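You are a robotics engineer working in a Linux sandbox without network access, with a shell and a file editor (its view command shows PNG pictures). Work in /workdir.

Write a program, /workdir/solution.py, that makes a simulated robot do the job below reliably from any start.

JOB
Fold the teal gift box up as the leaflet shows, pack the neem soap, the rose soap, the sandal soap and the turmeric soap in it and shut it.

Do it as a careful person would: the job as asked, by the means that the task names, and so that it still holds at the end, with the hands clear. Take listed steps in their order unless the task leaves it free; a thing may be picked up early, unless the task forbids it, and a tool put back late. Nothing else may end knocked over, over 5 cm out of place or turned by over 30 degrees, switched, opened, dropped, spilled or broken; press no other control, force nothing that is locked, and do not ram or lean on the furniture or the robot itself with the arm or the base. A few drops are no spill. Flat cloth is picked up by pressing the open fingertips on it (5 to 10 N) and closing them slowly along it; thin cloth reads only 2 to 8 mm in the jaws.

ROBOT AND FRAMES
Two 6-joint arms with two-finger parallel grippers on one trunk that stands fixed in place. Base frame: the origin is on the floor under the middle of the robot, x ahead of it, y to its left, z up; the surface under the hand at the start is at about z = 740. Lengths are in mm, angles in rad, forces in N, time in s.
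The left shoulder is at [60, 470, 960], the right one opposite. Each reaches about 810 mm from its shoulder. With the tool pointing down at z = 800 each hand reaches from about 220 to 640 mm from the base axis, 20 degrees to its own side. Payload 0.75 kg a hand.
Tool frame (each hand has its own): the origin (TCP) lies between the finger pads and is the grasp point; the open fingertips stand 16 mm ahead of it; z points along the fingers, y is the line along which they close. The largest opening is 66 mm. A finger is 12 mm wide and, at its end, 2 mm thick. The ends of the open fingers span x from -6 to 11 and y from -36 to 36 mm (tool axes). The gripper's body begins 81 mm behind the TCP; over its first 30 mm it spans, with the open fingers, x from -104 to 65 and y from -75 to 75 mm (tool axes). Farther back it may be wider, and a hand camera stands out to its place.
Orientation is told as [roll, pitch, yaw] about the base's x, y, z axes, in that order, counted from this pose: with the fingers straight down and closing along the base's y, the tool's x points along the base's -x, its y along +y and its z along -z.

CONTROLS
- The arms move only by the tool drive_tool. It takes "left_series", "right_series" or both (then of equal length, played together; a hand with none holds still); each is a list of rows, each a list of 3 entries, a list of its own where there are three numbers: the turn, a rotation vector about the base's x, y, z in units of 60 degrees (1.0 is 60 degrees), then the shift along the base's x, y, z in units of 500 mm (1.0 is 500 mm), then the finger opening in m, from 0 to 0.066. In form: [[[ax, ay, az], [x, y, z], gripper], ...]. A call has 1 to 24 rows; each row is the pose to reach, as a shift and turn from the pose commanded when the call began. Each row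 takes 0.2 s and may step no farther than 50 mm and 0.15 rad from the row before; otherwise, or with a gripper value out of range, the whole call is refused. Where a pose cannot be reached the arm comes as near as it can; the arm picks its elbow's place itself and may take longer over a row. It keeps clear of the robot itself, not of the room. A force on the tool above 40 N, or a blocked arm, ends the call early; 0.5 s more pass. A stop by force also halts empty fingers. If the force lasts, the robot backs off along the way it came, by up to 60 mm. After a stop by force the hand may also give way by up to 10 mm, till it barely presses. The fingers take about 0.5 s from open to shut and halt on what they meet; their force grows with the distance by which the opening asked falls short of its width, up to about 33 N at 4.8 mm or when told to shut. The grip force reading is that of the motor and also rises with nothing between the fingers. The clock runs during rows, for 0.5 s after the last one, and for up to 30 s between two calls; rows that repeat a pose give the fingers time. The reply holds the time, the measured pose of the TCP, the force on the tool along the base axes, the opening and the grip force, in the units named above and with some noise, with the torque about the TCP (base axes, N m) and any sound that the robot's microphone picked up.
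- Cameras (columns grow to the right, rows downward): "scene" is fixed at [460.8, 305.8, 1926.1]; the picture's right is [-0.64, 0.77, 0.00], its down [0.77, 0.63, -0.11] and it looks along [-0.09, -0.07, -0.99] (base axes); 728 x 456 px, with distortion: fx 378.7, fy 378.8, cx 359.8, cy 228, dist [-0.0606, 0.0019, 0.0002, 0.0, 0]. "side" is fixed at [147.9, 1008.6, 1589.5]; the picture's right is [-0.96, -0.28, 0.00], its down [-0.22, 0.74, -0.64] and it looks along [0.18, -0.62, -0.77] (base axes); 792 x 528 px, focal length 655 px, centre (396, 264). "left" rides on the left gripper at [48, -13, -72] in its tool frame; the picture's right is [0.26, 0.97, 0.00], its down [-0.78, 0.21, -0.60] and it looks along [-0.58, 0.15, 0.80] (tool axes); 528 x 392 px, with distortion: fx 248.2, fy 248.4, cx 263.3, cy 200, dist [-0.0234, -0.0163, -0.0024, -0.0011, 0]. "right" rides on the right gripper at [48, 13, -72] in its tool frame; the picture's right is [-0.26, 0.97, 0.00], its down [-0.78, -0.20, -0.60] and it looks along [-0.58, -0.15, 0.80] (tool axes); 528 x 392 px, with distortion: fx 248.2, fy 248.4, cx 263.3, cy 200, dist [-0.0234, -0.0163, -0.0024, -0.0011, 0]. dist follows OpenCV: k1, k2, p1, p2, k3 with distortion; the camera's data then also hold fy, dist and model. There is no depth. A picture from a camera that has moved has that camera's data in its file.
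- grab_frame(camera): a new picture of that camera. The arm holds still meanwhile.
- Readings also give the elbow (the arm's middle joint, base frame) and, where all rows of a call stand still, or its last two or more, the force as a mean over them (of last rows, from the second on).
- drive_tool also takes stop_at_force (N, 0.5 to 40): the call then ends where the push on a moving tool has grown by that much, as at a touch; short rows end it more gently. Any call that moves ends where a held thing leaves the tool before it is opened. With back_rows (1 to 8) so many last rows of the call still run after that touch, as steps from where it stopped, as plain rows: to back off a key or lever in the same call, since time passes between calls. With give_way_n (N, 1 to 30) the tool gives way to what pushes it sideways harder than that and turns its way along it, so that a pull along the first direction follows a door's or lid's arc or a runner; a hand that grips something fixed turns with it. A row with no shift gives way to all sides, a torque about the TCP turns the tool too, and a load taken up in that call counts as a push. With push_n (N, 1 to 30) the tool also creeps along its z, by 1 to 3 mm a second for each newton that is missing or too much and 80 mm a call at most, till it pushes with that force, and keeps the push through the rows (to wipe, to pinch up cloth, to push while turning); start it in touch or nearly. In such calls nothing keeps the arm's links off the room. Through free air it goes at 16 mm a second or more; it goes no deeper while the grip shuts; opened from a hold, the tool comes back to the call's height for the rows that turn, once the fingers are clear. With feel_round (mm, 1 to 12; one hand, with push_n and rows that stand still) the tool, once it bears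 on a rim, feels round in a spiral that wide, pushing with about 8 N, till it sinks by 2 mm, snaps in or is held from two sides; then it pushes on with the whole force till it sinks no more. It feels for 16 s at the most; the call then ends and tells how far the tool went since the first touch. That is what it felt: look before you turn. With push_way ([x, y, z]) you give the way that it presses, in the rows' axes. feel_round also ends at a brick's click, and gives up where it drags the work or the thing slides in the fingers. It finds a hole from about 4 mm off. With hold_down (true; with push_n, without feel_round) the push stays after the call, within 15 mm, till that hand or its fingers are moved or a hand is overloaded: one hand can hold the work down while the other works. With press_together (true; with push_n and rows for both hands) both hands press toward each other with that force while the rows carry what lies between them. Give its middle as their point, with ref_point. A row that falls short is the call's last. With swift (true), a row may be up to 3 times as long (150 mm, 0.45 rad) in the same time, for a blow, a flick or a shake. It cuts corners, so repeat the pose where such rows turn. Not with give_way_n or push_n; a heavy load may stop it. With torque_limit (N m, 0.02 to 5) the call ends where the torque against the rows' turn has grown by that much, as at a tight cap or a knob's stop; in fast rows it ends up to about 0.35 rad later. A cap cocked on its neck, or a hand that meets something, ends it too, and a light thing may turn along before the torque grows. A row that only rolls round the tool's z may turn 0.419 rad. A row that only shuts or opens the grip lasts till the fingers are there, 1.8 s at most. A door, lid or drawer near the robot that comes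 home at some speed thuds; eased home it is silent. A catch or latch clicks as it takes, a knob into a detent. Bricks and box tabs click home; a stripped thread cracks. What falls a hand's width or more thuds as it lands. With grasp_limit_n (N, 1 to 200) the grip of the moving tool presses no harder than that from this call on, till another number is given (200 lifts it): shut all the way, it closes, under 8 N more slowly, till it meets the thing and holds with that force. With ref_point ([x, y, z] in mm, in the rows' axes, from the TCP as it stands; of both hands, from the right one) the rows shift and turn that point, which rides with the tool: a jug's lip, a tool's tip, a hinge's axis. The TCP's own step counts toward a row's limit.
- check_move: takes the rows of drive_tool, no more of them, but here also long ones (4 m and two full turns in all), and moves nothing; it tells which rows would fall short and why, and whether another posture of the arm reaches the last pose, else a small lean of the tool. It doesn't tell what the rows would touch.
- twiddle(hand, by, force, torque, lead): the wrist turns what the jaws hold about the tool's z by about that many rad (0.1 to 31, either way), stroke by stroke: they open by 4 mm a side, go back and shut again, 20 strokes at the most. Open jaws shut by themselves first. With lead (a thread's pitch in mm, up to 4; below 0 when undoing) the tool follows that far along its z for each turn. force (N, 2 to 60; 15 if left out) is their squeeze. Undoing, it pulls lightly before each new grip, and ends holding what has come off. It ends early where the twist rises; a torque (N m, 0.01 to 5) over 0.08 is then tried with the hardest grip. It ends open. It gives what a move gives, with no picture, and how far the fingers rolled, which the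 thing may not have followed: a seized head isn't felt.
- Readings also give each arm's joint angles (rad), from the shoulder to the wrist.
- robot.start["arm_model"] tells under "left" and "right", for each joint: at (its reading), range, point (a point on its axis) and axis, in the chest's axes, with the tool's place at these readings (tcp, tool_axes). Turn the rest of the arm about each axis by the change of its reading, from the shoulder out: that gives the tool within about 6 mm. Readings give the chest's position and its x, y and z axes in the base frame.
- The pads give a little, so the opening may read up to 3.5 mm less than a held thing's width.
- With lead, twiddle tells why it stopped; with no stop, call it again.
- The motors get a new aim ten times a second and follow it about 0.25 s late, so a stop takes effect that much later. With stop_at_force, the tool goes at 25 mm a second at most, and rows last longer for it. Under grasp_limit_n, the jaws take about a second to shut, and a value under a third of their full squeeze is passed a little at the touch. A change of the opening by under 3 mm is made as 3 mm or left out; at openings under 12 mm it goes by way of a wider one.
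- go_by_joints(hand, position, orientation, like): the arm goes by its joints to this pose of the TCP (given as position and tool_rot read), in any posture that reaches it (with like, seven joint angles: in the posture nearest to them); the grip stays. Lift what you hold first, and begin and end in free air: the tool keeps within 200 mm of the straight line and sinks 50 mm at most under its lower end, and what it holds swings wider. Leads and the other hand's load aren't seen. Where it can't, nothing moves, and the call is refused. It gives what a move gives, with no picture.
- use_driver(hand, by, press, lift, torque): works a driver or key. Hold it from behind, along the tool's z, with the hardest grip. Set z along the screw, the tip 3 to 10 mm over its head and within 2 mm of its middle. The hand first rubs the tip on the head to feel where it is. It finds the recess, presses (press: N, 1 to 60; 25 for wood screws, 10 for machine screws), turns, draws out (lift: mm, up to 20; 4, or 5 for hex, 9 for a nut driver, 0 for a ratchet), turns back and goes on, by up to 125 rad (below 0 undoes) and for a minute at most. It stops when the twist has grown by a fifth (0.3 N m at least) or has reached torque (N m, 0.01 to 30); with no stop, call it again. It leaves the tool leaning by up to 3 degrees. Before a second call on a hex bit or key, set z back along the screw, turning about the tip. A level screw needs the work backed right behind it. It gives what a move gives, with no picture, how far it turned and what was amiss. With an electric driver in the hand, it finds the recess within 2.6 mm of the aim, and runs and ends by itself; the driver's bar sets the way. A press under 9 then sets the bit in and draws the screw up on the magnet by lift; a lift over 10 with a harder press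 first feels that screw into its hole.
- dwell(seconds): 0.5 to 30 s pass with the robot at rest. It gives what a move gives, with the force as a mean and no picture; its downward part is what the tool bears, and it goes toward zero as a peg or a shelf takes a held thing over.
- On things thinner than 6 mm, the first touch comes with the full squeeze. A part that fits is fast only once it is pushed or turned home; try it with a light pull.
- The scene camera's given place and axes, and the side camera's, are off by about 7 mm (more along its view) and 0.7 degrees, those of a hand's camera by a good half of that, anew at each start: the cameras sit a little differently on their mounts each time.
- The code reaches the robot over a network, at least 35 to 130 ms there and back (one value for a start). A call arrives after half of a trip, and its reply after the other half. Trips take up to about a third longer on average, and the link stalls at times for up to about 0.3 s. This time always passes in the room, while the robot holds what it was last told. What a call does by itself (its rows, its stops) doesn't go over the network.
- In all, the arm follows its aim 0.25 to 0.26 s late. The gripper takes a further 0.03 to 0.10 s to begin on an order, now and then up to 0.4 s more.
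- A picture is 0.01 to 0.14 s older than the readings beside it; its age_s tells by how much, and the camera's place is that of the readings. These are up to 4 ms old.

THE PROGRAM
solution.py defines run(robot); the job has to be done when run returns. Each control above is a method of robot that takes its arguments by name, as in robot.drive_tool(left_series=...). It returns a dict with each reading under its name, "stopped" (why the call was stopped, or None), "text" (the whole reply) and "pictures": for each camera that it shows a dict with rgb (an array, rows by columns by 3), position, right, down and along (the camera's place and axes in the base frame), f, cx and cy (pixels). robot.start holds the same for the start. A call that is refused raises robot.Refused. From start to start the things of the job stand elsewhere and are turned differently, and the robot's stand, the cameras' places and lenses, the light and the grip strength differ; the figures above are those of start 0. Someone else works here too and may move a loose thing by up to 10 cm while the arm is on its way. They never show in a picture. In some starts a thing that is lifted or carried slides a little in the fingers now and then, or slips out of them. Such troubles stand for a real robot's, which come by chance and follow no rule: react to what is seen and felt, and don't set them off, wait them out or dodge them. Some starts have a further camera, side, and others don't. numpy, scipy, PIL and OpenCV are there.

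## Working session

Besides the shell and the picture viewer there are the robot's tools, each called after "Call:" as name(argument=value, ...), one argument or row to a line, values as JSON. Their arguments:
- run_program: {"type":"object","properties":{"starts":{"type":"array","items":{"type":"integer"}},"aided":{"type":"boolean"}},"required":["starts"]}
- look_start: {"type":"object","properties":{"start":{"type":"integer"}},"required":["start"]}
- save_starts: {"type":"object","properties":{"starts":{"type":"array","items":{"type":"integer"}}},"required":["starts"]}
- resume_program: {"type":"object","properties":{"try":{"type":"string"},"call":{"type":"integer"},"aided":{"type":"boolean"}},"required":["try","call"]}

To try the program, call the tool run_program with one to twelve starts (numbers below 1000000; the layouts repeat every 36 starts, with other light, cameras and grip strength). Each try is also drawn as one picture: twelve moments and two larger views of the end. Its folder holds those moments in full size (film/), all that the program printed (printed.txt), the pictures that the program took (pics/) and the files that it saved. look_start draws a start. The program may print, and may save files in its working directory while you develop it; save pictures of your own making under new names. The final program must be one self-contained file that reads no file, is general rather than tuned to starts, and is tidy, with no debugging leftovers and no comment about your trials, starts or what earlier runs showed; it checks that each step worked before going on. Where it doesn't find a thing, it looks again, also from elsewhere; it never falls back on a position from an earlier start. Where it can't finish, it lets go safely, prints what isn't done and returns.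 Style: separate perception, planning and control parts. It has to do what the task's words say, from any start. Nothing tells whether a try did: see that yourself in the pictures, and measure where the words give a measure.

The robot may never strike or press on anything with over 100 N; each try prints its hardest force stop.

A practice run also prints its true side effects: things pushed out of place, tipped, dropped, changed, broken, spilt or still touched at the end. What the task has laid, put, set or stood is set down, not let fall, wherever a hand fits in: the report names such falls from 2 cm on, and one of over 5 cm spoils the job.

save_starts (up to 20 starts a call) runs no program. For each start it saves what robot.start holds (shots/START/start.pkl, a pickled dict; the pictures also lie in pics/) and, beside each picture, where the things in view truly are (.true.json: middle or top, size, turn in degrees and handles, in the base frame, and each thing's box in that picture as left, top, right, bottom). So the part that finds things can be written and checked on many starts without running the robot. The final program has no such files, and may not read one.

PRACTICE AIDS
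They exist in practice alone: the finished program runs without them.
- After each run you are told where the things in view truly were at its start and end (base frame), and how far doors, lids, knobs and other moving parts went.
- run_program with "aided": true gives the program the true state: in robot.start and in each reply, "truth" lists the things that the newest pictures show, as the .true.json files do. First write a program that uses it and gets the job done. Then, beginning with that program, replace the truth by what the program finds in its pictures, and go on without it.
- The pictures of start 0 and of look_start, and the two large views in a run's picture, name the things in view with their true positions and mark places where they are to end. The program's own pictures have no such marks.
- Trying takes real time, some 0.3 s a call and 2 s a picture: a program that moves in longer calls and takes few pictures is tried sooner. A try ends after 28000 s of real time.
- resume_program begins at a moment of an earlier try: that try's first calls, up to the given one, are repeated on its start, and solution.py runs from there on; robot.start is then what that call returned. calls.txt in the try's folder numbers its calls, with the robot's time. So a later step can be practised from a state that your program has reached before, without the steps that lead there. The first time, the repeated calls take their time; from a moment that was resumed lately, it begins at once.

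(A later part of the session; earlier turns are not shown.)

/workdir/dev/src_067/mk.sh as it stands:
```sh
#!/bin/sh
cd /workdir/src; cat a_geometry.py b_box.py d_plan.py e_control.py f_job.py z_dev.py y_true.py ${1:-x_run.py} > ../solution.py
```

```bash
cd /workdir/src; cat d_plan.py
```

```text
# ======================================================================================
# Planning: the hands' ways in the frame of the box, and where box and tray should lie
# ======================================================================================

class Lever:
    """Folds a panel that lies on the table with one hand: one finger (the heel) presses the card
    behind the crease, and the hand tips over it while the other (the toe) pushes the panel."""
    PRESS, TILT = 16.0, 45.0

    def __init__(self, name, along, flip):
        panel = PANELS[name]
        self.outward, self.flip = panel.outward, flip
        self.axis = np.cross(panel.outward, UP)
        setback = 6.5 if name == 'inner wall' else 0.0   # it bends at the far side of the wall's top
        self.hinge = panel.hinge * (1, 1, 0) + self.axis * along - panel.outward * setback
        self.depth = depth(name) + setback
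        self.close, self.squeeze, self.pull = (9.0, 7, 1.5) if setback else (12.0, 9, 4.0)

    def way(self, behind, tilt, gap, height=None, press=PRESS):
        """The heel so far behind the crease: pressing, or at a height over the card."""
        R = turn(self.axis, tilt) @ axes(-UP, self.flip * self.outward)
        heel = self.hinge - self.outward * (behind + TIP_THICKNESS) + UP * (CARD + (-0.5 if height is None else height))
        return tips_at(heel, R, gap, -self.flip * (gap / 2 + TIP_THICKNESS), -UP * press * (height is None))

    def keys(self):
        return [self.way(self.close, tilt, gap) for tilt, gap in ((0, WIDEST), (25, 60), (47, 50))] + [self.way(38, self.TILT, 10)]

    def gap(self, behind, tilt, angle):
        """The opening at which the toe has the panel at an angle."""
        e, ahead = behind + TIP_THICKNESS, angle - tilt
        on_edge = (e * cos(tilt) + self.depth * cos(ahead) + CARD / 2 * sin(ahead) - TIP_THICKNESS
                   - 0.098 * (self.depth * sin(ahead) - e * sin(tilt)))
        if ahead <= 70:
            return on_edge
        return max(on_edge, (e * sin(angle) + CARD / 2 * (1 - cos(angle))) / sin(ahead) - TIP_THICKNESS)

    def carried_to(self, behind, tilt, start, share=1.0):
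        """The panel's angle where its edge stays on one spot of the toe."""
        height = self.depth * sin(start) + share * (behind + TIP_THICKNESS) * sin(tilt)
        return tilt + np.degrees(np.arcsin(min(height / self.depth, sin(75))))

    def prising(self, behind, first_tilt, width, pull):
        """Lifts the edge of a flat panel, which is squeezed between the fingers at this width.
        The arm pulls towards the heel, so that the squeeze goes to the toe rather than into the table."""
        actual = width - self.depth + 1
        ways = [self.way(behind, tilt, width + self.gap(actual, tilt, self.carried_to(actual, tilt, 0)) - self.gap(actual, 0, 0))
                for tilt in np.r_[first_tilt + vec(0.7, 1.7, 3), np.linspace(5, 47, 15)]]
        return [way._replace(gap=width - 7, push=way.push - pull * self.outward) for way in ways]

    def bending(self, behind, start, goal):
        """Takes a panel whose edge is off the table as far towards the goal as one stroke can.
        The hand tips; then, where the toe has got behind the panel, the jaws shut, in two parts."""
        goal = min(goal, 88 + self.TILT + np.degrees(np.arcsin(behind * cos(self.TILT) / self.depth)))
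        parts = [[(tilt, min(self.carried_to(behind, tilt, start - 2, 0.85), goal))
                  for tilt in np.linspace(0, self.TILT, 10)]]
        reached = parts[0][-1][1]
        if self.TILT + 40 < reached < goal:
            shutting = [(self.TILT, angle) for angle in np.linspace(reached, goal, 9)[1:]]
            parts += [shutting[:2], shutting[2:]]
        return [[self.way(behind, tilt, self.gap(behind, tilt, angle), press=press) for tilt, angle in part]
                for part, press in zip(parts, (self.PRESS, 13, 10))]


def grip_on(name, angles, u, v, approach, flip, gap=0.0):
    """The way that pinches a panel at (u, v), the fingers pointing along approach, as in the flat blank."""
    R, t = panel_frames(angles)[name]
    return tips_at(R @ vec(u, v, CARD / 2) + t, R @ axes(approach, flip * UP), gap)


APPROACH = 40.0


def with_approach(ways):
    return [ways[0].backed(APPROACH), *ways]


def sign(name):
    return 1 if name.startswith('left') else -1


def stood_up(angle):
    """The angle that a leaning side takes between fingers that are kept as upright as its lean allows."""
    return min(88, angle + 12)


def ear_ways(name, angles, flip, stops, upright=False):
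    """Turns an ear, and on the way stands its side upright."""
    s, panel = sign(name), PANELS[name]
    u = panel.hinge[0] + panel.outward[0] * 37
    sides = np.linspace(88 if upright else stood_up(angles[panel.parent]), 88, len(stops))
    return [grip_on(name, {**angles, name: stop, panel.parent: side}, u, s * 126, -s * Y, flip) for stop, side in zip(stops, sides)]


def holding_way(u, v, lean, flip, force):
    """Shut fingers press the card down, the hand leaning so far towards the lid."""
    return tips_at(vec(u, v, CARD - 0.5), axes(vec(-sin(lean), 0, -cos(lean)), flip * X), 0, push=-force * UP, lowest=True)


def wall_raising_ways(angles, flip):
    """Lifts the front wall by the inner wall, which stands on it, and eases it half way back."""
    start, top = angles['front wall'], 52.0

    def way(wall, hand):
        bent = {**angles, 'front wall': wall, 'inner wall': angles['inner wall'] + hand - (wall - start)}
        return grip_on('inner wall', bent, -144.7, 0, X, flip)

    hand = min(0.6 * (top - start), 115 - start - angles['wall top'] - angles['inner wall'])
    return ([way(start + (top - start) * t, hand * t) for t in np.linspace(0, 1, 9)],
            [way(wall, hand) for wall in np.linspace(top, 0.58 * top, 5)[1:]])


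class Roller:
    """Open jaws astride the front wall: the outer finger stands it up, the inner one tucks the inner wall in."""
    TILT = 38.0

    def __init__(self, flip):
        self.flip = flip

    def way(self, inward, height, tilt, gap):
        """The outer fingertip so far inward of the front wall's crease, and so high."""
        R = axes(vec(sin(tilt), 0, -cos(tilt)), -self.flip * X)
        return tips_at(PANELS['front wall'].hinge + vec(inward, 0, height), R, gap, self.flip * gap / 2)

    def behind_wall(self, wall):
        return self.way(-49 * cos(wall) - max(7, 52 * cos(wall + 55)) - 10, max(4, 40 * sin(wall) - 10), 12, WIDEST)

    def standing(self, wall):
        arc = [self.way(-40 * cos(a) - 1.4, 40 * sin(a) - 1.4 * cos(a), 25, WIDEST) for a in np.linspace(wall + 8, 90, 8)]
        return ([self.way(6 - 56 * cos(wall), max(4, 40 * sin(wall) - 10), 12, WIDEST)] + arc
                + [self.way(1, 40, 25, WIDEST), self.way(1, 40, self.TILT, WIDEST)])

    def astride(self, inward, height, tilt):
        """The inner fingertip at a place, and the outer finger on the upright front wall."""
        gap = (inward + 1) / cos(tilt) if tilt > 0 else (inward + 1) * cos(tilt) - (48.7 - height) * sin(tilt)
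        return self.way(inward - gap * cos(tilt), height - gap * sin(tilt), tilt, gap)

    def tucking(self):
        """The inner fingertip goes round the inner wall's crease."""
        ways = []
        for angle in (-35, -15, 0, 15, 30, 45, 58, 68):
            inward, height = 7.5 + 39 * cos(angle), 48.5 - 39 * sin(angle)
            ways.append(self.astride(inward, height, max(-10, np.degrees(np.arctan2(height - 40, inward)))))
        return ways

    def keys(self):
        return [self.behind_wall(18), self.way(1, 40, self.TILT, WIDEST), self.way(1, 14, 0, 8)]


def seating_way(flip):
    """The fingertips on top of the front wall."""
    return tips_at(vec(-60, 0, 52.5), axes(-UP, flip * Y), 20, push=-22 * UP)


# Where the soaps go (u, v), and how far off their middle they are held so that the fingers miss the ears.
SOAP_PLACES = [(-16, 41, 0), (-16, -41, 0), (34, 41, -15), (34, -41, 15)]
SOAP_GRIP_DEPTH = 12.0


def soap_way(point, yaw, flip, gap):
    """Fingers down across a soap whose underside's middle is at the point, its length along yaw."""
    return tips_at(point + UP * (SOAP[2] - SOAP_GRIP_DEPTH), axes(-UP, flip * turn(UP, yaw) @ Y), gap)


def picking_way(soap, along, gap):
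    """The right hand's grip on a soap, so far off its middle along the tool's x."""
    ways = [soap_way(vec(*soap[:2], TABLE + TRAY_FLOOR), soap[2], flip, gap) for flip in FLIPS]
    way = min(ways, key=lambda way: abs(inverse('right', way.p, way.R)[5]))
    return way.shifted(way.R[:, 0] * along)


def is_packed(soap, box_pose):
    """Whether a soap lies in the box and leaves room for the wings and the flap."""
    return outside(place(soap, rectangle(*SOAP[:2])), np.r_[place(box_pose, 6 * X)[:2], box_pose[2]], vec(118, 186)).max() < 0


def is_in_its_place(soap, box_pose, spot):
    """Whether a soap leaves room for the others."""
    middle = place(box_pose, vec(*spot[:2], 0))
    return outside(place(soap, rectangle(*SOAP[:2])), np.r_[middle[:2], box_pose[2]], vec(64, 96)).max() < 0


def lid_raising_ways(angles, flip):
    """Lifts lid and back wall by the flap, keeping them taut so that only the back wall's crease gives, and eases them back."""
    flap = angles['flap']
    start, top, rest = vec(angles['back wall'], angles['lid'], flap), vec(68, 6, flap - 16), vec(36, 1, flap - 4)
    ways = [grip_on('flap', {**angles, 'back wall': wall, 'lid': lid, 'flap': flap}, 254, 0, -X, flip)
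            for wall, lid, flap in np.r_[np.linspace(start, top, 11), np.linspace(top, rest, 5)[1:]]]
    stretch = np.interp(range(15), (0, 3, 10, 14), (0, 4, 4, 0))
    ways = [way.shifted(unit(way.p - PANELS['back wall'].hinge) * by) for way, by in zip(ways, stretch)]
    return ways[:11], ways[11:]


def soap_holding_way():
    """Shut fingers hold the packed box down by a soap of the front row."""
    return tips_at(vec(-9, -41, CARD + SOAP[2] - 1), axes(vec(sin(25), 0, -cos(25)), -Y), 0, push=-12 * UP, lowest=True)


def front_holding_way():
    """Shut fingers press on top of the front wall, leaning away from the lid."""
    return tips_at(vec(-63, 0, 51), axes(unit(X - UP), -Y), 0, push=-10 * UP, lowest=True)


def outer_face(name, wall, lid, angle, u, v):
    """A point on the outside of the lid, a wing or the flap, and the normal there."""
    R, t = panel_frames({**dict.fromkeys(CREASES, 0.0), name: angle, 'back wall': wall, 'lid': lid})[name]
    return R @ vec(u, v, 0) + t, -R[:, 2]


def corner_lead(R, normal):
    """How far a fingertip's corner stands out towards a face, in the normal's direction."""
    return normal * TIP_WIDTH / 2 * abs(R[:, 0] @ normal)


def lid_pushing_way(wall, lid, wing=0.0, inward=40.0):
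    """One finger pushes the lid (its side on the edge, later its tip on the face), the other tucks the left wing in."""
    inner, normal = outer_face('lid', wall, lid, 0, 196, 60)
    outer, wing_normal = outer_face('left wing', wall, lid, wing, 196, 125)
    across, back = unit(outer - inner), vec(-sin(15), 0, -cos(15))
    R = axes(back - across * (back @ across), -across)
    inner, outer = inner + corner_lead(R, normal), outer + corner_lead(R, wing_normal)
    under_edge = X * 41.5 * sin(max(0, 96 - wall - lid))
    return tips_at((inner + outer) / 2 + under_edge - Y * inward, R, (outer - inner) @ across)


FLAP_PUSH = -60.0   # where along the flap it is pushed


def flap_pushing_way(lid, flap):
    """The jaws astride the flap's crease: one finger on the lid, the other on the flap."""
    on_lid = outer_face('lid', 90, lid, 0, 215, FLAP_PUSH)[0]
    on_flap = outer_face('flap', 90, lid, flap, 260, FLAP_PUSH)[0]
    across = unit(on_lid - on_flap)
    return tips_at((on_lid + on_flap) / 2, axes(np.cross(Y, across), across), np.linalg.norm(on_lid - on_flap))


def lid_lowering_ways(wall, lid):
    """Stands the back wall up, pushes the left wing in, and takes the wings down between the sides."""
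    keys = [(wall, lid, 0, 55), (90, 24, 0, 0), (90, 24, 106, 0), (90, 61, 106, 0)]
    ways = [lid_pushing_way(*stop) for stop in through(keys, 7)]
    return [ways[0].shifted(X * 38)] + ways


def wing_leaving_ways():
    return [lid_pushing_way(90, 61, wing, 0) for wing in np.linspace(90, 0, 7)]


def backing_ways():
    """From the lid to behind the back wall, where open fingers keep it upright and the box from sliding."""
    R = axes(vec(-sin(48), 0, -cos(48)), -Y)
    behind = tips_at(PANELS['back wall'].hinge + vec(CARD / 2, FLAP_PUSH, 35) + corner_lead(R, X), R, 50)
    return [lid_pushing_way(90, 61, 0, 0).shifted(vec(80, 0, 20)), behind.shifted(vec(45, 0, 40)), behind.shifted(X * 16), behind]


def flap_reaching_ways():
    """From the top of the front wall to the flap's crease."""
    clear, on_flap = front_holding_way().shifted(UP * 3), flap_tucking_ways()[0]
    return [clear, clear.backed(90), on_flap.shifted(UP * 45), on_flap.shifted(UP * 20), on_flap]


def flap_tucking_ways():
    """Bends the flap in, takes it down behind the inner wall, leaves it there and presses the lid home."""
    return [flap_pushing_way(*stop) for stop in through([(63, 50), (63, 110), (79, 108), (80, 40), (92, 10)], 5)]


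def lid_pressing_way():
    """One finger on top of the front wall and the other on the lid, which it presses flush with that."""
    return tips_at(vec(-49, 0, 52), axes(-UP, X), 26, push=-8 * UP)


def box_pushing_way(flip):
    """Open fingers against the front wall."""
    R = axes(vec(sin(35), 0, -cos(35)), flip * Y)
    return tips_at(vec(-68, 0, 28) - corner_lead(R, X), R, WIDEST)


def viewing_way(x, y, height, heading, lean):
    """The open hand at a place over the table, its camera looking along the heading."""
    ahead = turn(UP, heading) @ X
    return Way(vec(x, y, TABLE + height), axes(ahead * sin(lean) - UP * cos(lean), np.cross(UP, ahead)), WIDEST)


def watching_way(x, y, height, target):
    """The open hand at a place, its camera seeing the target through the gap between the fingers."""
    dx, dy = target[:2] - (x, y)
    slant = np.degrees(np.arctan2(np.hypot(dx, dy) + 48, height + 72))
    return viewing_way(x, y, height, np.degrees(np.arctan2(dy, dx)), np.clip(slant - 58, -22, 20))


def calibrating_ways(side):
    """Views of the blank in the middle of the table, from postures that tell the joints' errors apart."""
    s = sign(side)
    return [viewing_way(x, s * y, 150, s * heading, lean) for x, y, heading, lean in (
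        (420, 160, -135, 25), (240, 160, -135, -25), (280, 80, -30, 25), (280, -40, 30, -25),
        (460, 60, 30, 25), (480, 120, 120, -25))]


# Where the hands wait (x, y, height). The right arm stays low and stretched, for a drying rack hangs over it.
PARKING = {'left': (270, 400, 340), 'right': (470, -360, 260)}
LOOKOUTS = ((440, 220, 240), (330, 130, 220), (460, 100, 220))   # for the left hand; mirrored for the right


Option = namedtuple('Option', 'side ways choice farthest', defaults=[900.0])   # one manner of doing a step
FLIPS = (1, -1)   # the two ways round of a pair of fingers


def lever_options(name, side):
    reach = {'side': 35, 'wall': 15, 'wing': 12, 'flap': 40}[name[-4:]]
    levers = [Lever(name, along, flip) for along in (-reach, 0, reach) for flip in FLIPS]
    return [Option(side, lever.keys(), lever, 500) for lever in levers]


def ear_options(name, angles, side):
    stops = np.linspace(angles[name], 152, 6)
    return [Option(side, with_approach(ear_ways(name, angles, flip, stops)), flip) for flip in FLIPS]


def holding_options(side, u, lean, force):
    places = (0,) if 0 < u < 60 else (-30, 0, 30)
    return [Option(side, [holding_way(u, v, lean, flip, force), holding_way(u, v, min(lean, 25), flip, 0).shifted(UP * 70)], None)
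            for flip in FLIPS for v in places]


def front_steps(angles):
    """The options for holding the box down, rolling the front wall, pressing it home and, before all that, raising it."""
    return [holding_options('left', 48, 45, 16),
            [Option('right', Roller(flip).keys(), Roller(flip)) for flip in FLIPS],
            [Option('right', [seating_way(flip)], None) for flip in FLIPS],
            [Option('right', with_approach(wall_raising_ways(angles, flip)[0][::4]), flip) for flip in FLIPS]]


def lid_steps(angles):
    """The options for the right hand and the left one in shutting the lid and, before that, for raising it."""
    return [[Option('right', [soap_holding_way(), front_holding_way()] + flap_reaching_ways() + flap_tucking_ways()[::5], None)],
            [Option('left', lid_lowering_ways(30, 1)[::3] + wing_leaving_ways()[::3] + backing_ways(), None)],
            [Option('left', with_approach(lid_raising_ways(angles, flip)[0][::5]), flip) for flip in FLIPS]]


def room_from_lid(way, angles):
    """How far a hand that comes down to a way stays from the edges of the lid, its wings and the flap."""
    edges = (footprint(angles, ('lid', 'flap', 'left wing', 'right wing')) - way.p) @ way.R
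    blocks = HAND_BLOCKS + [block((-27, 27), (-40, 40), (-72, 16))]
    return min(np.maximum(corners.min(0) - (0, 0, 999) - edges, edges - corners.max(0)).max(1).min() for corners in blocks)


class Planner:
    """Judges steps by the joint travel and the room that they leave to spare, and finds places for them."""
    AMPLE = 0.18

    def __init__(self, room):
        self.room = room

    def comfort(self, option, poses):
        poses = np.atleast_2d(poses)
        worst, roll = np.full(len(poses), 1.0), None
        for way in option.ways:
            p, R = place(poses, way.p), turn(UP, poses[:, 2]) @ way.R
            q = inverse(option.side, p, R)
            hand = p[:, None] + hand_points(max(way.gap, 30)) @ np.swapaxes(R, 1, 2)
            off_platform = np.maximum(hand[..., 0] - PLATFORM_FRONT, hand[..., 2] - PLATFORM_TOP)
            spare = [np.minimum(off_platform, self.room.off_stand(hand)).min(1) + 3,
                     option.farthest - np.linalg.norm((p - SHOULDER[option.side])[:, :2], axis=1)]
            if way.push.any():
                spare.append(self.room.on_table(p) - way.gap / 2)
            worst = np.minimum.reduce([worst, joint_margin(q), np.nan_to_num(q[:, 4] - 0.22), np.min(spare, 0) / 120])
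            if roll is not None:   # the wrist cannot pass the end of its roll
                worst[np.abs(q[:, 5] - roll) > np.pi] = -1
            roll = q[:, 5]
        return worst

    def choose(self, options, pose, enough):
        """The easiest of the options with the box where it is, or None."""
        ease = [self.comfort(option, pose)[0] for option in options]
        return options[int(np.argmax(ease))] if max(ease) >= enough else None

    def clearance(self, poses, angles, trays):
        """Of the box at these poses, from trays, leaflet, the robot's platform and the table's edges."""
        poses, edges = np.atleast_2d(poses), footprint(angles)
        points = place(poses, edges)
        high = points[:, edges[:, 2] > PLATFORM_UNDERSIDE - TABLE - 8, 0]
        spare = [self.room.off_stand(points).min(1) - 10, self.room.on_table(poses) - 50,
                 high.min(1, initial=999) - PLATFORM_FRONT]
        return np.min(spare + [outside(points, tray, TRAY).min(1) for tray in trays], 0)

    def box_place(self, steps, angles, trays, usual, turnable=True):
        """A pose near the usual one at which each step has an easy option, and nothing is in the way."""
        yaws = usual[2] + (np.arange(-40, 41, 5) if turnable else np.zeros(1))
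        poses = block(np.arange(270, 461, 10), np.arange(-110, 331, 10), yaws)
        clear = self.clearance(poses, angles, trays)
        keep = clear >= min(12, clear.max())
        poses, clear = poses[keep], clear[keep]
        ease = np.min([np.max([self.comfort(option, poses) for option in options], 0) for options in steps], 0)
        away = np.linalg.norm((poses - usual) * (1, 1, 3), axis=1)
        return poses[np.argmax(1500 * np.minimum(ease, self.AMPLE) + 3 * np.minimum(clear, 25) - away)]

    def carrying(self, box, goal, trays):
        """A grip on a standing wall, and the poses through which it takes the box towards the goal."""
        angles, grips = box.angles, []
        for flip in (1, -1):
            for wall in ('left side', 'right side'):
                if angles[wall] > 55:
                    held = {**angles, wall: stood_up(angles[wall])}
                    grips += [grip_on(wall, held, u, sign(wall) * 127.5, -sign(wall) * Y, flip) for u in (-32, 0, 32)]
        room = np.minimum([room_from_lid(grip, angles) for grip in grips], 20)
        grips = [grip for grip, spare in zip(grips, room) if spare > room.max() - 5]
        t = np.linspace(0, 1, 13)
        early, late = np.minimum(2 * t, 1), np.maximum(2 * t - 1, 0)
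        paths = [box.pose + (goal - box.pose) * np.c_[shift, shift, spin]
                 for shift, spin in ((t, t), (early, t), (t, late), (t, early), (late, t))]
        path = max(paths, key=lambda poses: min(8, self.clearance(poses[1:], angles, trays).min()))
        options = [Option(side, [grip, grip.backed(APPROACH)], None) for side in SHOULDER for grip in grips]
        ease = np.array([np.minimum.accumulate(self.comfort(option, path)) for option in options])
        for option, row in zip(options, ease):   # the wrist cannot pass the end of its roll on the way
            ways = [option.ways[0].placed(pose) for pose in path]
            roll = inverse(option.side, np.array([w.p for w in ways]), np.array([w.R for w in ways]))[:, 5]
            row[1:][np.cumsum(np.abs(np.diff(roll)) > 2) > 0] = -1
        count = int((ease.max(0) >= np.clip(ease[:, 1].max(), 0.015, 0.05)).sum())
        if count < 2:
            raise Blocked('no hand can move the box')
        return options[int(np.argmax(ease[:, count - 1]))], path[:count]

    def tray_place(self, tray, boxes, room, farthest):
        """A place near the tray's, within the right arm's reach, that leaves room for boxes (pose, angles)."""
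        poses = block(np.arange(310, 721, 10), np.arange(-480, 0, 10), [tray[2]])
        poses = poses[(self.room.on_table(poses) >= 70) & (np.linalg.norm(poses[:, :2] - SHOULDER['right'][:2], axis=1) < farthest)]
        clear = outside(np.concatenate([place(pose, footprint(angles)) for pose, angles in boxes]), poses, TRAY).min(1)
        return poses[np.argmax(20 * np.minimum(clear, room) - np.linalg.norm(poses - tray, axis=1))]


def free_spot(tray, soaps):
    """The offset from the tray's middle, as small as may be, at which a finger has room between the soaps."""
    offsets = block(np.arange(-60, 61, 3), np.arange(-60, 61, 3), [0])
    room = np.min([outside(offsets + tray, soap, SOAP) for soap in soaps] + [np.full(len(offsets), 25)], 0)
    return offsets[np.argmax(np.minimum(room, 14) * 8 + room - 0.3 * np.linalg.norm(offsets, axis=1))]


def tray_way(pose, yaw_of_hand):
    """Shut fingers press on the middle of the tray, leaning outwards as far as the reach demands."""
    outward = (vec(*pose[:2], 0) - SHOULDER['right']) * (1, 1, 0)
    lean = np.interp(np.linalg.norm(outward), (540, 690), (0, 36))
    R = axes(unit(outward) * sin(lean) - UP * cos(lean), turn(UP, yaw_of_hand) @ Y)
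    return tips_at(vec(*pose[:2], TABLE + TRAY_FLOOR - 0.5), R, 0, push=-8 * UP, lowest=True)
```

```bash
cd /workdir/src; cat e_control.py g_run.py z_dev.py x_run.py x_lid.py mk.sh
```

```text
# ======================================================================================
# Arm control
# ======================================================================================

class Blocked(Exception):
    """A move cannot go on: the hand has met something, the place is out of reach, or the work has moved."""


class Link:
    """The robot, its arms and its latest readings."""

    def __init__(self, robot):
        self.robot, self.readings, self.clicks = robot, robot.start, 0
        self.arms = {side: Arm(self, side) for side in SHOULDER}

    def wait(self, seconds):
        self.readings = self.robot.dwell(seconds=seconds)

    def play(self, arm, steps, **options):
        """Sends an arm its steps of (joints, opening, push); goes on where only a grip has lost touch."""
        while steps:
            rows, states = arm.rows(steps)
            try:
                self.readings = self.robot.drive_tool(**options, **{arm.side + '_series': rows})
            except self.robot.Refused as why:
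                raise Blocked(why) from why
            self.clicks += self.readings['text'].count('click')
            why = self.readings['stopped'] or ('out of reach' if 'out of reach' in self.readings['text'] else None)
            if why:
                self.recover(arm)
                if 'left the tool' not in why:
                    raise Blocked(why)
                done = int(np.argmin([np.abs(q - arm.state.q).sum() for q, _, _ in steps[:len(states)]]))
            else:
                done, (arm.commanded, arm.state) = len(states), states[-1]
            steps = steps[done:]

    def recover(self, moved):
        """A stop ends the commands of both arms, so a hand that was holding the box down presses anew."""
        moved.state = moved.state._replace(gap=min(WIDEST, moved.width()))
        moved.relax()
        if self.readings['stopped']:
            other = self.arms[OTHER[moved.side]]
            push = other.state.push
            other.relax()
            if push.any():
                other.follow([other.aim()._replace(push=push)])


class Arm:
    """One arm, commanded in true coordinates, ahead of its joints' play, sag and give."""
    PLAY = vec(3, 16, 8, 2, 4.5, 3.5) / 1000        # rad
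    SAG = vec(0, 3.2, 1.1, 8, 3, 0) / 1000          # rad per N m of its own weight
    STIFFNESS = vec(105, 245, 280, 30, 80, 12)      # N m per rad
    ROLL_END = JOINT_HIGH[5] - 0.05
    State = namedtuple('State', 'q heading gap push')

    def __init__(self, link, side):
        self.link, self.side, self.flaws = link, side, Flaws(side)
        self.state = self.State(self.joints(), np.zeros(6), min(WIDEST, self.width()), np.zeros(3))
        self.relax()

    def width(self):
        return self.link.readings[self.side + '_width']

    def grip_force(self):
        return self.link.readings[self.side + '_grip_force']

    def joints(self):
        """Joint readings, worked back from the tool's pose, which is told more finely."""
        readings = self.link.readings
        fine = inverse(self.side, vec(*readings[self.side + '_position']), tool_axes(readings, self.side))
        coarse = np.delete(readings[self.side + '_joint angles'], 2) * JOINT_SIGNS[self.side]
        return fine if np.abs(fine - coarse).max() < 0.05 else coarse

    def measured(self):
        return Way(*self.flaws.forward(self.joints()), self.width())

    def aim(self):
        return Way(*self.flaws.forward(self.state.q), self.state.gap, self.state.push)

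    def lag(self):
        return np.linalg.norm(self.measured().p - self.aim().p)

    def joints_for(self, p, R, roll):
        """Joints for one pose or many, coming from a roll of the wrist; at the end of its travel the wrist stays behind."""
        q = self.flaws.inverse(p, R)
        q[..., 5] = np.clip(roll + (q[..., 5] - roll + np.pi) % (2 * np.pi) - np.pi, -self.ROLL_END, self.ROLL_END)
        return q

    def solve(self, way, roll=0.0):
        q = self.joints_for(way.p, way.R, roll)
        if joint_margin(q) < 0.01:
            raise Blocked('out of reach')
        return q

    def command(self, state):
        p, R, points, directions = chain(self.side, state.q)
        masses = ((0.8, points[1:3].mean(0), 2), (0.75, points[2:4].mean(0), 3), (1.0, points[3] + R[:, 2] * 85, 6))

        def torques(force, at):
            return (directions * np.cross((at - points) / 1000, force)).sum(1)

        weight = sum(torques(-9.81 * mass * UP, at) * (np.arange(6) < borne_by) for mass, at, borne_by in masses)
        return (state.q - self.SAG * weight + self.PLAY * state.heading
                + torques(state.push, p + R @ TIP) / self.STIFFNESS)

    def relax(self):
        """Take the present pose for the one that was aimed at."""
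        self.state = self.state._replace(q=self.joints(), push=np.zeros(3))
        self.commanded = self.command(self.state)

    def rows(self, steps):
        """The rows of one call, and the command and the state after each step that they take."""
        origin, start = forward(self.side, self.commanded)
        rows, states, state, last = [], [], self.state, self.commanded
        for q, gap, push in steps:
            state = self.State(q, np.clip(state.heading + (q - state.q) / 0.0015, -1, 1), gap, push)
            command = self.command(state)
            parts = ways_between(*(Way(*forward(self.side, joints), gap) for joints in (last, command)), 46, 0.14)
            if rows and len(rows) + len(parts) > 24:
                break
            rows += [[(turn_between(start, way.R) / (np.pi / 3)).tolist(), ((way.p - origin) / 500).tolist(),
                      float(np.clip(gap, 0, WIDEST)) / 1000] for way in parts]
            last = command
            states.append((command, state))
        return rows, states

    def follow(self, ways, step=30.0, spin=0.11, jaw=100.0, **options):
        """Go straight from way to way, by at most so many mm, rad and mm of opening a row."""
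        steps, q = [], self.state.q
        for a, b in zip([self.aim(), *ways], ways):
            for way in ways_between(a, b, step, spin, jaw):
                q = self.solve(way, q[5])
                steps.append((q, way.gap, way.push))
        self.link.play(self, steps, **options)

    def reach(self, way, tolerance=0.7, tries=2):
        """Go to a way through free air, and mend what is left of the error."""
        for _ in range(tries):
            self.relax()
            self.follow([way])
            if self.lag() < tolerance:
                break

    def travel(self, way, height):
        """Rise, and swing by the joints to above a way, with the fingertips so high over the table."""
        def going_up(w, q):
            """Joints on the way up from w, drawing in where the arm is too short."""
            yield q
            top = max(w.p[2], TABLE + height + TIP[2])
            inward = unit((SHOULDER[self.side] - w.p) * (1, 1, 0))
            for z in np.linspace(w.p[2], top, int((top - w.p[2]) / 35) + 2)[1:]:
                joints = self.joints_for(vec(*w.p[:2], z) + np.arange(0, 200, 5)[:, None] * inward, w.R, q[5])
                if joint_margin(joints).max() > 0.02:
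                    yield joints[np.argmax(joint_margin(joints) > 0.02)]

        self.relax()
        rise, fall = list(going_up(self.aim(), self.state.q)), list(going_up(way, self.solve(way)))
        count = int((np.abs(fall[-1] - rise[-1]) / vec(0.08, 0.08, 0.08, 0.13, 0.13, 0.13)).max()) + 1
        swing = [*np.linspace(rise[-1], fall[-1], count + 1)[1:], fall[-1]]
        self.link.play(self, [(q, self.state.gap, np.zeros(3)) for q in rise[1:]] + [(q, way.gap, np.zeros(3)) for q in swing])

    def get_to(self, way, height):
        """Travel with an empty hand; where that is broken off, draw back and try once more."""
        try:
            self.travel(way, height)
        except Blocked:
            self.draw_back(self.state.gap, 25)
            self.travel(way, height)

    def draw_back(self, gap, distance):
        """Lets go and retreats: along the fingers if the arm can, else upwards, else up and away from the trunk."""
        for direction in (-self.aim().R[:, 2], UP, unit(UP + X)):
            with suppress(Blocked):
                self.relax()
                way = self.aim().opened(gap)
                return self.follow([way, way, way.shifted(direction * distance)], jaw=12)

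    def pinch(self, force):
        self.follow([self.aim().opened(0)] * 3, jaw=8, grasp_limit_n=force)

    def slide_down(self, force):
        """Bears down on what is pinched, and eases the grip till the fingers slide."""
        self.relax()
        down = self.aim()._replace(gap=0, push=-force * UP)
        self.follow([down])
        self.follow([down] * 3, grasp_limit_n=8)
        self.relax()

    def let_go(self, gap=26.0, distance=APPROACH):
        way = self.aim().shifted(0).opened(gap)
        self.follow([way, way, way.backed(distance)], jaw=12)

    def press(self, way):
        """Come down on the way's point and bear on it with its push."""
        self.reach(way.shifted(UP * 4.5))
        self.follow([way.shifted(UP * 0.5), way], step=3)

    def press_flat(self, way):
        """Press on something that lies flat on the table, and learn from the touch how high the hand truly is."""
        self.press(way)
        for _ in range(4):
            error = self.measured().p[2] - way.p[2] - 0.5
            if error > 8:
                raise Blocked('the hand has come down on something')
            self.flaws.shoulder[2] -= error
            if abs(error) < 0.9:
                return
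            self.follow([way], step=3)

    def rock_off(self):
        """Eases a leaning fingertip towards upright where it stands, for it may have dug into the card."""
        way = self.aim()
        tip, axis = way.p + way.R @ TIP, np.cross(UP, way.R[:, 2])
        if np.linalg.norm(axis) > sin(30):
            self.follow([tips_at(tip + UP / 2, turn(unit(axis), angle) @ way.R, way.gap) for angle in (0, 8, 16, 24)])

    def lift(self, by=70.0):
        way = self.aim()
        self.follow([way.shifted(UP * 3), way.shifted(UP * by)])


def run(robot):
    job = Job(robot)
    for number, (_, step) in enumerate(job.steps):
        try:
            job.do(step)
        except (Unfinished, robot.Refused) as why:
            print(f'Not done ({why}):', ', '.join(name for name, _ in job.steps[number:]))
            job.free_hands()
            return
    print('The box is folded, packed and shut.')


# ---- development only
import os, pickle, time, traceback
np.set_printoptions(linewidth=220, suppress=True, precision=0)
NAMES = {n: 'teal gift box ' + n.replace('wing', 'lid wing').replace('flap', 'lid flap') for n in CREASES}
SHORT = {n: ''.join(w[0] for w in n.split()) for n in CREASES}
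class D: override, peeking, job, records, frame = False, set(), None, [], np.zeros(3)
def log(*a):
    with open('log.txt', 'a') as f: print(*[round(float(x), 1) if isinstance(x, (float, np.floating)) else x for x in a], file=f)
class Counting:
    def __init__(s, robot): s.robot, s.n, s.start, s.t, s.Refused = robot, 0, robot.start, 0, robot.Refused
    def __getattr__(s, name):
        def call(**kw):
            r = getattr(s.robot, name)(**kw); s.n += 1
            if name == 'grab_frame': s.last = r
            else:
                s.t = r['time']; t = [l for l in r['text'].split('\n') if any(w in l.lower() for w in ('heard', 'reach', 'leant', 'struck'))]
                if t or (r['stopped'] and 'left the tool' not in r['stopped']): log('  !!', s.n, [k[0] for k in kw if 'series' in k], (r['stopped'] or '')[:70], str(t)[:100], *[np.int32(r[k[:-6] + 'force']) for k in kw if 'series' in k])
            return r
        return call
def true_box(th, x):
    """Pose and angles from the truth, nan where not in view."""
    out = np.full(17, np.nan)
    for n, f in NAMES.items():
        if f in th: out[ANGLE[n]] = th[f]['now']
    if 'teal gift box' in th:
        b = th['teal gift box']; yaw = x[2] + (b['yaw'] + 90 - x[2] + 180) % 360 - 180; num = den = 0
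        for n in ('left side', 'right side', 'front wall', 'back wall'):
            if NAMES[n] in th:
                a = np.cross(PANELS[n].outward, UP) @ turn(UP, yaw).T; t = vec(*th[NAMES[n]]['axis']); c = np.cross(a, t * np.sign(a @ t))[2]; num += np.degrees(c); den += 1
        out[:3] = *b['centre'][:2], yaw + (num / den if den else 0)
        out[:3] += D.frame; out[:2] += np.radians(D.frame[2]) * vec(40 - out[1], out[0] - 345)
    return out
class TracedEyes(Eyes):
    def shoot(s, *cameras):
        out = []
        for c in cameras:
            p = Eyes.shoot(s, c)[0]; p.n, p.truth = s.robot.n, {t['name']: t for t in s.robot.last.get('truth') or []}; out.append(p)
        return out
    def adopt(s, fit): s.fit = fit; return Eyes.adopt(s, fit)
    def report(s, kind, pictures, before, guesses, ok, t0):
        th = {}
        for p in pictures[-3:]: th.update(p.truth)
        x = s.fit.x; true = true_box(th, x); e = x[:17] - true
        D.records.append(dict(kind=kind, pics=[(p.n, p.camera) for p in pictures], before=before, guesses=guesses, after=x, true=true, th=th, ok=ok))
        pickle.dump((s.mounts, D.records), open('records.pkl', 'wb'))
        show = [n for n in CREASES if abs(x[ANGLE[n]] - before[ANGLE[n]]) > 4 or abs(e[ANGLE[n]]) > 5 or any(n in g for g in guesses)]
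        with np.printoptions(precision=1):
            log(s.robot.n, f't{s.robot.t:.0f}', kind, np.int32(x[:3]), 'e', e[:3], f'{s.fit.agreeing}/{s.fit.contradicted}', '' if ok else 'UNSOUND',
                *[f"{SHORT[n]}={x[ANGLE[n]]:.0f}" + ('' if np.isnan(true[ANGLE[n]]) else f"({true[ANGLE[n]]:.0f})") for n in show], f'{time.process_time() - t0:.1f}s')
        if D.override and kind == 'look' and th:
            if np.nanmax(np.abs(np.r_[e[:3], 0]) / (3.5, 3.5, 1.5, 1)) > 1 and D.job.fine: s.box.pose = true[:3].copy(); log('   OVERRIDE pose')
            for n in CREASES:
                if abs(e[ANGLE[n]]) > 7 or not ok and not np.isnan(true[ANGLE[n]]): s.box.angles[n] = true[ANGLE[n]]; log('   OVERRIDE', n)
            return True
        return ok
    def calibrate(s, pictures, search=False):
        b, t0 = s.unknowns(), time.process_time(); ok = s.report('cal', pictures, b, [], Eyes.calibrate(s, pictures, search), t0)
        if len(pictures) > 3: log('   errors', s.errors)
        D.job.fine = len(pictures) > 10
        if D.job.fine: D.frame = D.frame + (D.records[-1]['after'][:3] - D.records[-1]['true'][:3]); D.job.fine = list(D.frame)
        return ok
    def locate(s, pictures, guesses):
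        b, t0 = s.unknowns(), time.process_time(); return s.report('look', pictures, b, guesses, Eyes.locate(s, pictures, guesses), t0)
    def box_is_in_place(s, pictures):
        ok = Eyes.box_is_in_place(s, pictures)
        if not ok: x = s.unknowns(); log('   hover', s.robot.n, f'MOVED {true_box(pictures[0].truth, x)[:3] - x[:3]}')
        return ok
def peek(tag, arm=None, cams=('scene',)):
    job = D.job; th = {}
    for p in job.eyes.shoot(*cams): th.update(p.truth)
    true = true_box(th, job.eyes.unknowns()); o = ''; back = turn(UP, -job.box.pose[2]); seen = job.__dict__.setdefault('shown', np.zeros(17))
    if arm: o = f"{arm.side[0]} err {back @ (arm.measured().p - arm.aim().p)} w {arm.width()}/{arm.state.gap:.0f} g {arm.grip_force()} F {back @ job.link.readings[arm.side + '_force']}"
    if th.get('teal gift box', {}).get('tilt', 0) > 0.8: o += f" TILT {th['teal gift box']['tilt']}"
    log('     ', job.link.robot.n, tag, o, '|', np.r_[(back @ vec(*(true - job.eyes.unknowns()[:17])[:2], 0))[:2], true[2] - job.box.pose[2]], *[f'{SHORT[n]}={true[ANGLE[n]]:.0f}' for n in CREASES if abs(true[ANGLE[n]] - seen[ANGLE[n]]) > 1.5])
    job.shown = np.where(np.abs(true - seen) > 1.5, true, seen)
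STACK = []
def traced(cls, name, brief=None):
    plain = getattr(cls, name)
    def wrapper(s, *a, **k):
        if brief: log(' ', name, *brief(s, *a, **k))
        STACK.append(name)
        try: return plain(s, *a, **k)
        except Blocked as why: log('   blocked in', name, str(why)[:50]) if brief else 0; raise
        finally: STACK.pop()
    setattr(cls, name, wrapper)
for name in ('turn_ears', 'roll_front', 'raise_wall', 'lock_front', 'close_lid', 'raise_lid', 'tuck_flap', 'free_hands', 'tuck_again', 'press_lid'): traced(Job, name, lambda s, *a: [])
for name in ('slide', 'carry', 'push_box', 'slide_tray'): traced(Job, name, lambda s, g: [np.array(g).ravel()])
for name in ('prise', 'bend'): traced(Job, name, lambda s, arm, lever, *a: [arm.side, lever.hinge[:2], lever.flip])
traced(Job, 'carry_soap', lambda s, n, *a: [n])
def after(cls, name, then):
    plain = getattr(cls, name)
    def wrapper(s, *a, **k): r = plain(s, *a, **k); then(s, r, *a); return r
    setattr(cls, name, wrapper)
def followed(arm, r, *a):
    if STACK and STACK[-1] in D.peeking and sys._getframe(2).f_code.co_name == STACK[-1]: peek(f'L{sys._getframe(2).f_lineno}', arm, CAMERAS)
import sys
after(Arm, 'follow', followed)
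after(Arm, 'slide_down', lambda s, r, f: D.peeking and peek('slid', s))
after(Arm, 'pinch', lambda s, r, f: log('   pinch', s.width(), s.grip_force()))
after(Arm, 'press_flat', lambda s, r, w: log('   touch', s.side, s.flaws.shoulder[2] - D.job.eyes.flaws(s.side).shoulder[2], 'err', np.round(s.measured().p - w.p, 1).tolist()))
after(Lever, 'prising', lambda s, r, b, t, w, p: log('   slack', w - s.depth - b))
after(Link, 'wait', lambda s, r, t: STACK[-1:] in (['prise'], ['bend']) and log('   widths', *[f'{a.width()}/{a.state.gap:.0f} g{a.grip_force()} F{np.linalg.norm(r0[k + "_force"]):.0f}' for r0 in [s.readings] for k, a in s.arms.items() if a.state.push.any()]))
def seen_tray(s, r):
    th = {k: v for p in s.pictures[-3:] for k, v in p.truth.items()}; t = th.get('guest soap tray')
    log('  tray', s.tray, t and s.tray - (*t['centre'][:2], s.tray[2] - (s.tray[2] - t['yaw'] + 90) % 180 + 90))
after(Job, 'look_for_tray', seen_tray)
def seen_soap(s, r, name):
    th = {k: v for p in s.pictures[-3:] for k, v in p.truth.items()}; t = th.get(name)
    log('  ', name, r, 'in box', (turn(UP, -s.box.pose[2]) @ (r - s.box.pose))[:2], t and ('e', r - (*t['centre'][:2], r[2] - (r[2] - t['yaw'] + 90) % 180 + 90), t['centre'][2], t['tilt']))
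after(Job, 'look_for_soap', seen_soap)
def keep(job, *_):
    arms = {k: {f: tuple(v) if f == 'state' else v.__dict__ if f == 'flaws' else v for f, v in a.__dict__.items() if f != 'link'} for k, a in job.arms.items()}
    job.kept[job.link.robot.n] = pickle.dumps((arms, job.box.pose, job.box.angles, job.eyes.errors, job.eyes.mounts, job.tray, job.home, job.watching, job.fine, job.eyes.worked))
    pickle.dump((job.kept, job.planner and job.planner.room.__dict__), open('kept.pkl', 'wb'))
after(Job, 'look', keep); after(Job, 'calibrate', keep)
def begin(robot, source=None, n=None):
    job = D.job = Job.__new__(Job); job.kept, job.fine = {}, False
    if source and 'pictures' not in robot.start or source and len(robot.start['pictures']) < 3: robot.start['pictures'] = pickle.load(open('/workdir/shots/0/start.pkl', 'rb'))['pictures']
    Job.__init__(job, Counting(robot)); job.eyes.__class__ = TracedEyes
    if source:
        kept, room = pickle.load(open(f'/workdir/runs/{source}/kept.pkl', 'rb')); job.link.robot.n = n
        arms, job.box.pose, job.box.angles, job.eyes.errors, job.eyes.mounts, job.tray, job.home, job.watching, job.fine, job.eyes.worked = pickle.loads(kept[n])
        D.frame = np.array(job.fine or np.zeros(3)); job.planner = Planner(Room.__new__(Room)); job.planner.room.__dict__.update(room)
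        for k, d in arms.items(): job.arms[k].__dict__.update(d); job.arms[k].state = Arm.State(*d['state']); job.arms[k].flaws = Flaws(k); job.arms[k].flaws.__dict__.update(d['flaws'])
    return job
def steps(job, first=0, last=99):
    try:
        for name, step in job.steps[first:last]: log('==', name); job.do(step)
        print('DONE', job.link.robot.n, job.link.robot.t)
    except (Unfinished, Blocked) as why: log('UNFINISHED', why); print('UNFINISHED', name, why)
    except Exception: log(traceback.format_exc()); print(traceback.format_exc()[-500:])
def run(robot):
    steps(begin(robot), 0, 99)
def close_lid(self):
    right, left = self.bear_on(front_holding_way(), 80), self.take('left', alone=False)
    ways = self.placed(lid_lowering_ways(self.box.angles['back wall'], self.box.angles['lid']))
    left.travel(ways[0], 190)
    left.reach(ways[0])
    cuts = (1, 9, 16, 18, 20, 23, 30)
    for a, b in zip(cuts, cuts[1:]):
        left.follow(ways[a:b], step=12); peek(f'low{b}', left, CAMERAS); peek('  holder', right)
    raise Unfinished('enough')
Job.close_lid = close_lid
def run(robot):
    job = begin(robot, '093_start11', 614)
    steps(job, 6, 7)
#!/bin/sh
# sh mk.sh            -> development build (x_run.py);  sh mk.sh final -> the finished program
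cd /workdir/src; B="a_geometry.py b_box.py c_sight.py c_things.py c_track.py d_plan.py e_control.py f_job.py"
if [ "$1" = final ]; then cat $B g_run.py > ../solution.py; else cat $B z_dev.py ${1:-x_run.py} > ../solution.py; fi
```

```bash
cd /workdir/src; sh mk.sh final; cat mock.py | head -90; time python3 mock.py 3 33 2>&1 | tail -30
```

```text
import os,sys,pickle,json,glob,runpy,numpy as np
sys.path.insert(0,'/workdir/dev')
import kin as K
from scipy.spatial.transform import Rotation as Rot
class Mock:
    class Refused(Exception): pass
    def __init__(s,n):
        s.start=pickle.load(open(f'/workdir/shots/{n}/start.pkl','rb')); s.th={}
        for f in glob.glob(f'/workdir/shots/{n}/pics/*.true.json'):
            for t in json.load(open(f))['things']: s.th[t['name']]=t
        s.r=dict(s.start); s.r['text']=''; s.t=0; s.calls=0; s.q={h:K.joints(s.r,h) for h in K.SH}; s.first=True; s.gap=99
    def put(s,h,q):
        s.q[h]=q; p,R=K.fk(h,q); s.r[h+'_position']=p; s.r[h+'_tool_rot']=Rot.from_matrix(R@K.R0).as_euler('xyz'); s.r[h+'_joint angles']=np.insert(q*K.SG[h],2,0)
    def hull(s,h):
        grid=lambda xs,ys,zs:np.array([[x,y,z] for x in np.linspace(*xs) for y in np.linspace(*ys) for z in np.linspace(*zs)])
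        if not hasattr(s,'H'): s.H=np.r_[grid((-37,25,4),(-75,75,9),(-72,-103,3)),grid((40,62,2),(-28,28,4),(-73,-93,2)),grid((-114,-40,5),(-22,22,3),(-96,-145,4)),grid((-35,35,4),(-40,40,4),(-103,-230,7)),grid((-15,15,2),(-40,40,3),(16,-60,4))]
        p,R=K.fk(h,s.q[h]); return p+s.H@R.T
    def drive_tool(s,**kw):
        from scipy.spatial import cKDTree
        for h in K.SH:
            ser=kw.get(h+'_series')
            if not ser: continue
            assert len(ser)<=24
            p0,R0=K.fk(h,s.q[h]); lp,lR=p0,R0; o='left' if h=='right' else 'right'; T=cKDTree(s.hull(o)); worst=[99,99]
            for a,d,g in ser:
                p=p0+np.array(d)*500; R=Rot.from_rotvec(np.array(a)*np.pi/3).as_matrix()@R0
                assert np.linalg.norm(p-lp)<50 and Rot.from_matrix(R@lR.T).magnitude()<0.15 and 0<=g<=0.066,(p-lp,Rot.from_matrix(R@lR.T).magnitude(),g)
                q=K.ik(h,p,R,s.q[h])
                if K.margin(q)<0: print('MOCK out of reach',h,p,q); continue
                s.put(h,q); lp,lR=p,R; s.r[h+'_width']=max(g*1000,55) if kw.get('grasp_limit_n')==11 else max(g*1000,39) if getattr(s,'doing',0)=='carry_soap' else max(g*1000,2); P=s.hull(h)
                worst=np.minimum(worst,[T.query(P,distance_upper_bound=60)[0].min(),np.maximum(P[:,0]-183,P[:,2]-830).min()])
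                if h=='right':
                    pts=s.G['chain'](h,q)[2]; A=np.linspace(pts[2],pts[3],8); A=A[A[:,1]<s.edge-20]; s.head=max(s.head,A[:,2].max(initial=0))
                s.bent=min(s.bent,(round(q[2]-.196,2),getattr(s,'doing','')))
            if worst[0]<18 or worst[1]<4: print('MOCK close',getattr(s,'doing',0),h,np.round(p),np.round(worst))
            n=len(ser)
        s.t+=0.5+0.2*n; s.calls+=1; s.r['time']=s.t; return dict(s.r)
    def dwell(s,seconds): assert 0.5<=seconds<=30; s.t+=seconds; return dict(s.r)
    def grab_frame(s,camera): return {'pictures':s.r['pictures'],'truth':[],'text':''}
def dry(n,verbose):
    m=Mock(n); G={}; exec(open('/workdir/solution.py').read(),G); Eyes,Job=G['Eyes'],G['Job']; place,vec=G['place'],G['vec']; th=m.th; J=[]; said=[]; m.G=G; m.head=0; m.bent=(9,''); m.edge=G['Room'](G['View'](G['Picture']('scene',m.start['pictures']['scene']),np.zeros(6))).right
    b=th['teal gift box']; so=[v['centre'] for k,v in th.items() if k.endswith(' soap')]; t=th.get('guest soap tray',{'centre':np.mean(so,0),'yaw':45})
    S=dict(tray=np.array([*t['centre'][:2],t['yaw']%180],float),first=True,packed={}); scene=G['Picture']('scene',m.start['pictures']['scene'])
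    Eyes.shoot=lambda s,*c:[scene]*len(c)
    def cal(s,p,search=False):
        if S['first']: s.box.pose=vec(*b['centre'][:2],b['yaw']+90.); S['first']=False
        return True
    def loc(s,p,g):
        s.box.angles.update({k:min(v,88) if 'side' in k else v for k,v in g[0].items()}); return True
    Eyes.calibrate,Eyes.locate,Eyes.box_is_in_place=cal,loc,lambda s,p:True
    G['find_tray']=lambda v:(S['tray'].copy(),1)
    G['find_soap']=lambda v,name,fl:(S['packed'].get(name,np.r_[place(S['tray'],vec(*[(42,52),(-42,52),(42,-52),(-42,-52)][list(G['SOAP_HUES']).index(name)],0))[:2],S['tray'][2]+90]),np.ones(1))
    def wrap(name,then):
        f=getattr(Job,name)
        def w(s,*a):
            m.doing=name
            try: f(s,*a)
            except G['Blocked'] as e: print('MOCK blocked',name,e,s.box.pose); raise
            then(s,*a)
        setattr(Job,name,w)
    def tray(s,stops): S['tray']=stops[-1]; said.append('T%d,%d'%tuple(stops[-1][:2]))
    def soap(s,name,soap,down,off): S['packed'][name]=np.r_[place(s.box.pose,down.p-vec(0,off,0)+down.R@G['TIP'])[:2],s.box.pose[2]+90]
    def click(s,*a): s.link.clicks+=2
    wrap('slide_tray',tray); wrap('carry_soap',soap); wrap('lock_front',click)
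    for k in('slide','carry','push_box'): wrap(k,lambda s,g,k=k:said.append(k[0]+'%d,%d,%d'%tuple(s.box.pose)))
    def creased(s,arm,lever,angle,goal=None,pull=None):
        goal=goal if pull is None else None
        name=[n for n in G['CREASES'] if np.allclose(G['Lever'](n,0,1).outward,lever.outward) and abs(G['Lever'](n,0,1).depth-lever.depth)<.01 and abs((G['Lever'](n,0,1).hinge-lever.hinge)@lever.outward)<.1][0]
        s.box.angles['wall top' if name=='inner wall' else name]=22 if goal is None else 40 if angle<30 else 0.56*goal; said.append('P' if goal is None else 'B')
    wrap('prise',creased); wrap('bend',creased)
    for k in('turn_ears','roll_front','raise_lid','close_lid'): wrap(k,lambda s,*a,k=k:said.append(k[0].upper()))
    G['Arm'].press_flat=G['Arm'].press
    G['print']=lambda *a:said.append(' '.join(a)[:60] if 'Not' in a[0] else 'ok')
    G['run'](m); print(n,m.calls,round(m.t),'head',round(m.head),*m.bent,*said)
if __name__=='__main__':
    os.chdir('/tmp')
    for n in sys.argv[1:]: dry(int(n),0)
MOCK close close_lid right [384. -73. 852.] [11. 28.]
3 435 1122 head 1257 0.42 carry_soap T680,-200 s320,70,3 P B B c370,-50,30 P B B c350,0,90 T T c340,-60,95 P B B R c350,-10,112 P B B B c340,-10,72 P B P B T490,-240 R C p372,88,72 T560,-85 ok
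MOCK close close_lid right [424. -15. 872.] [12. 99.]
MOCK close close_lid left [417. 110. 799.] [17. 41.]
33 454 1182 head 1247 0.33 close_lid T680,-200 s340,80,4 P B B c370,-50,30 P B B c350,0,90 T T c340,-60,95 P B B R c350,-10,112 P B B B c340,-10,72 P B P B c310,0,90 T460,-200 c360,20,95 R C p349,143,95 T375,-87 ok
real	0m47.416s
user	0m44.552s
sys	0m3.012s
```

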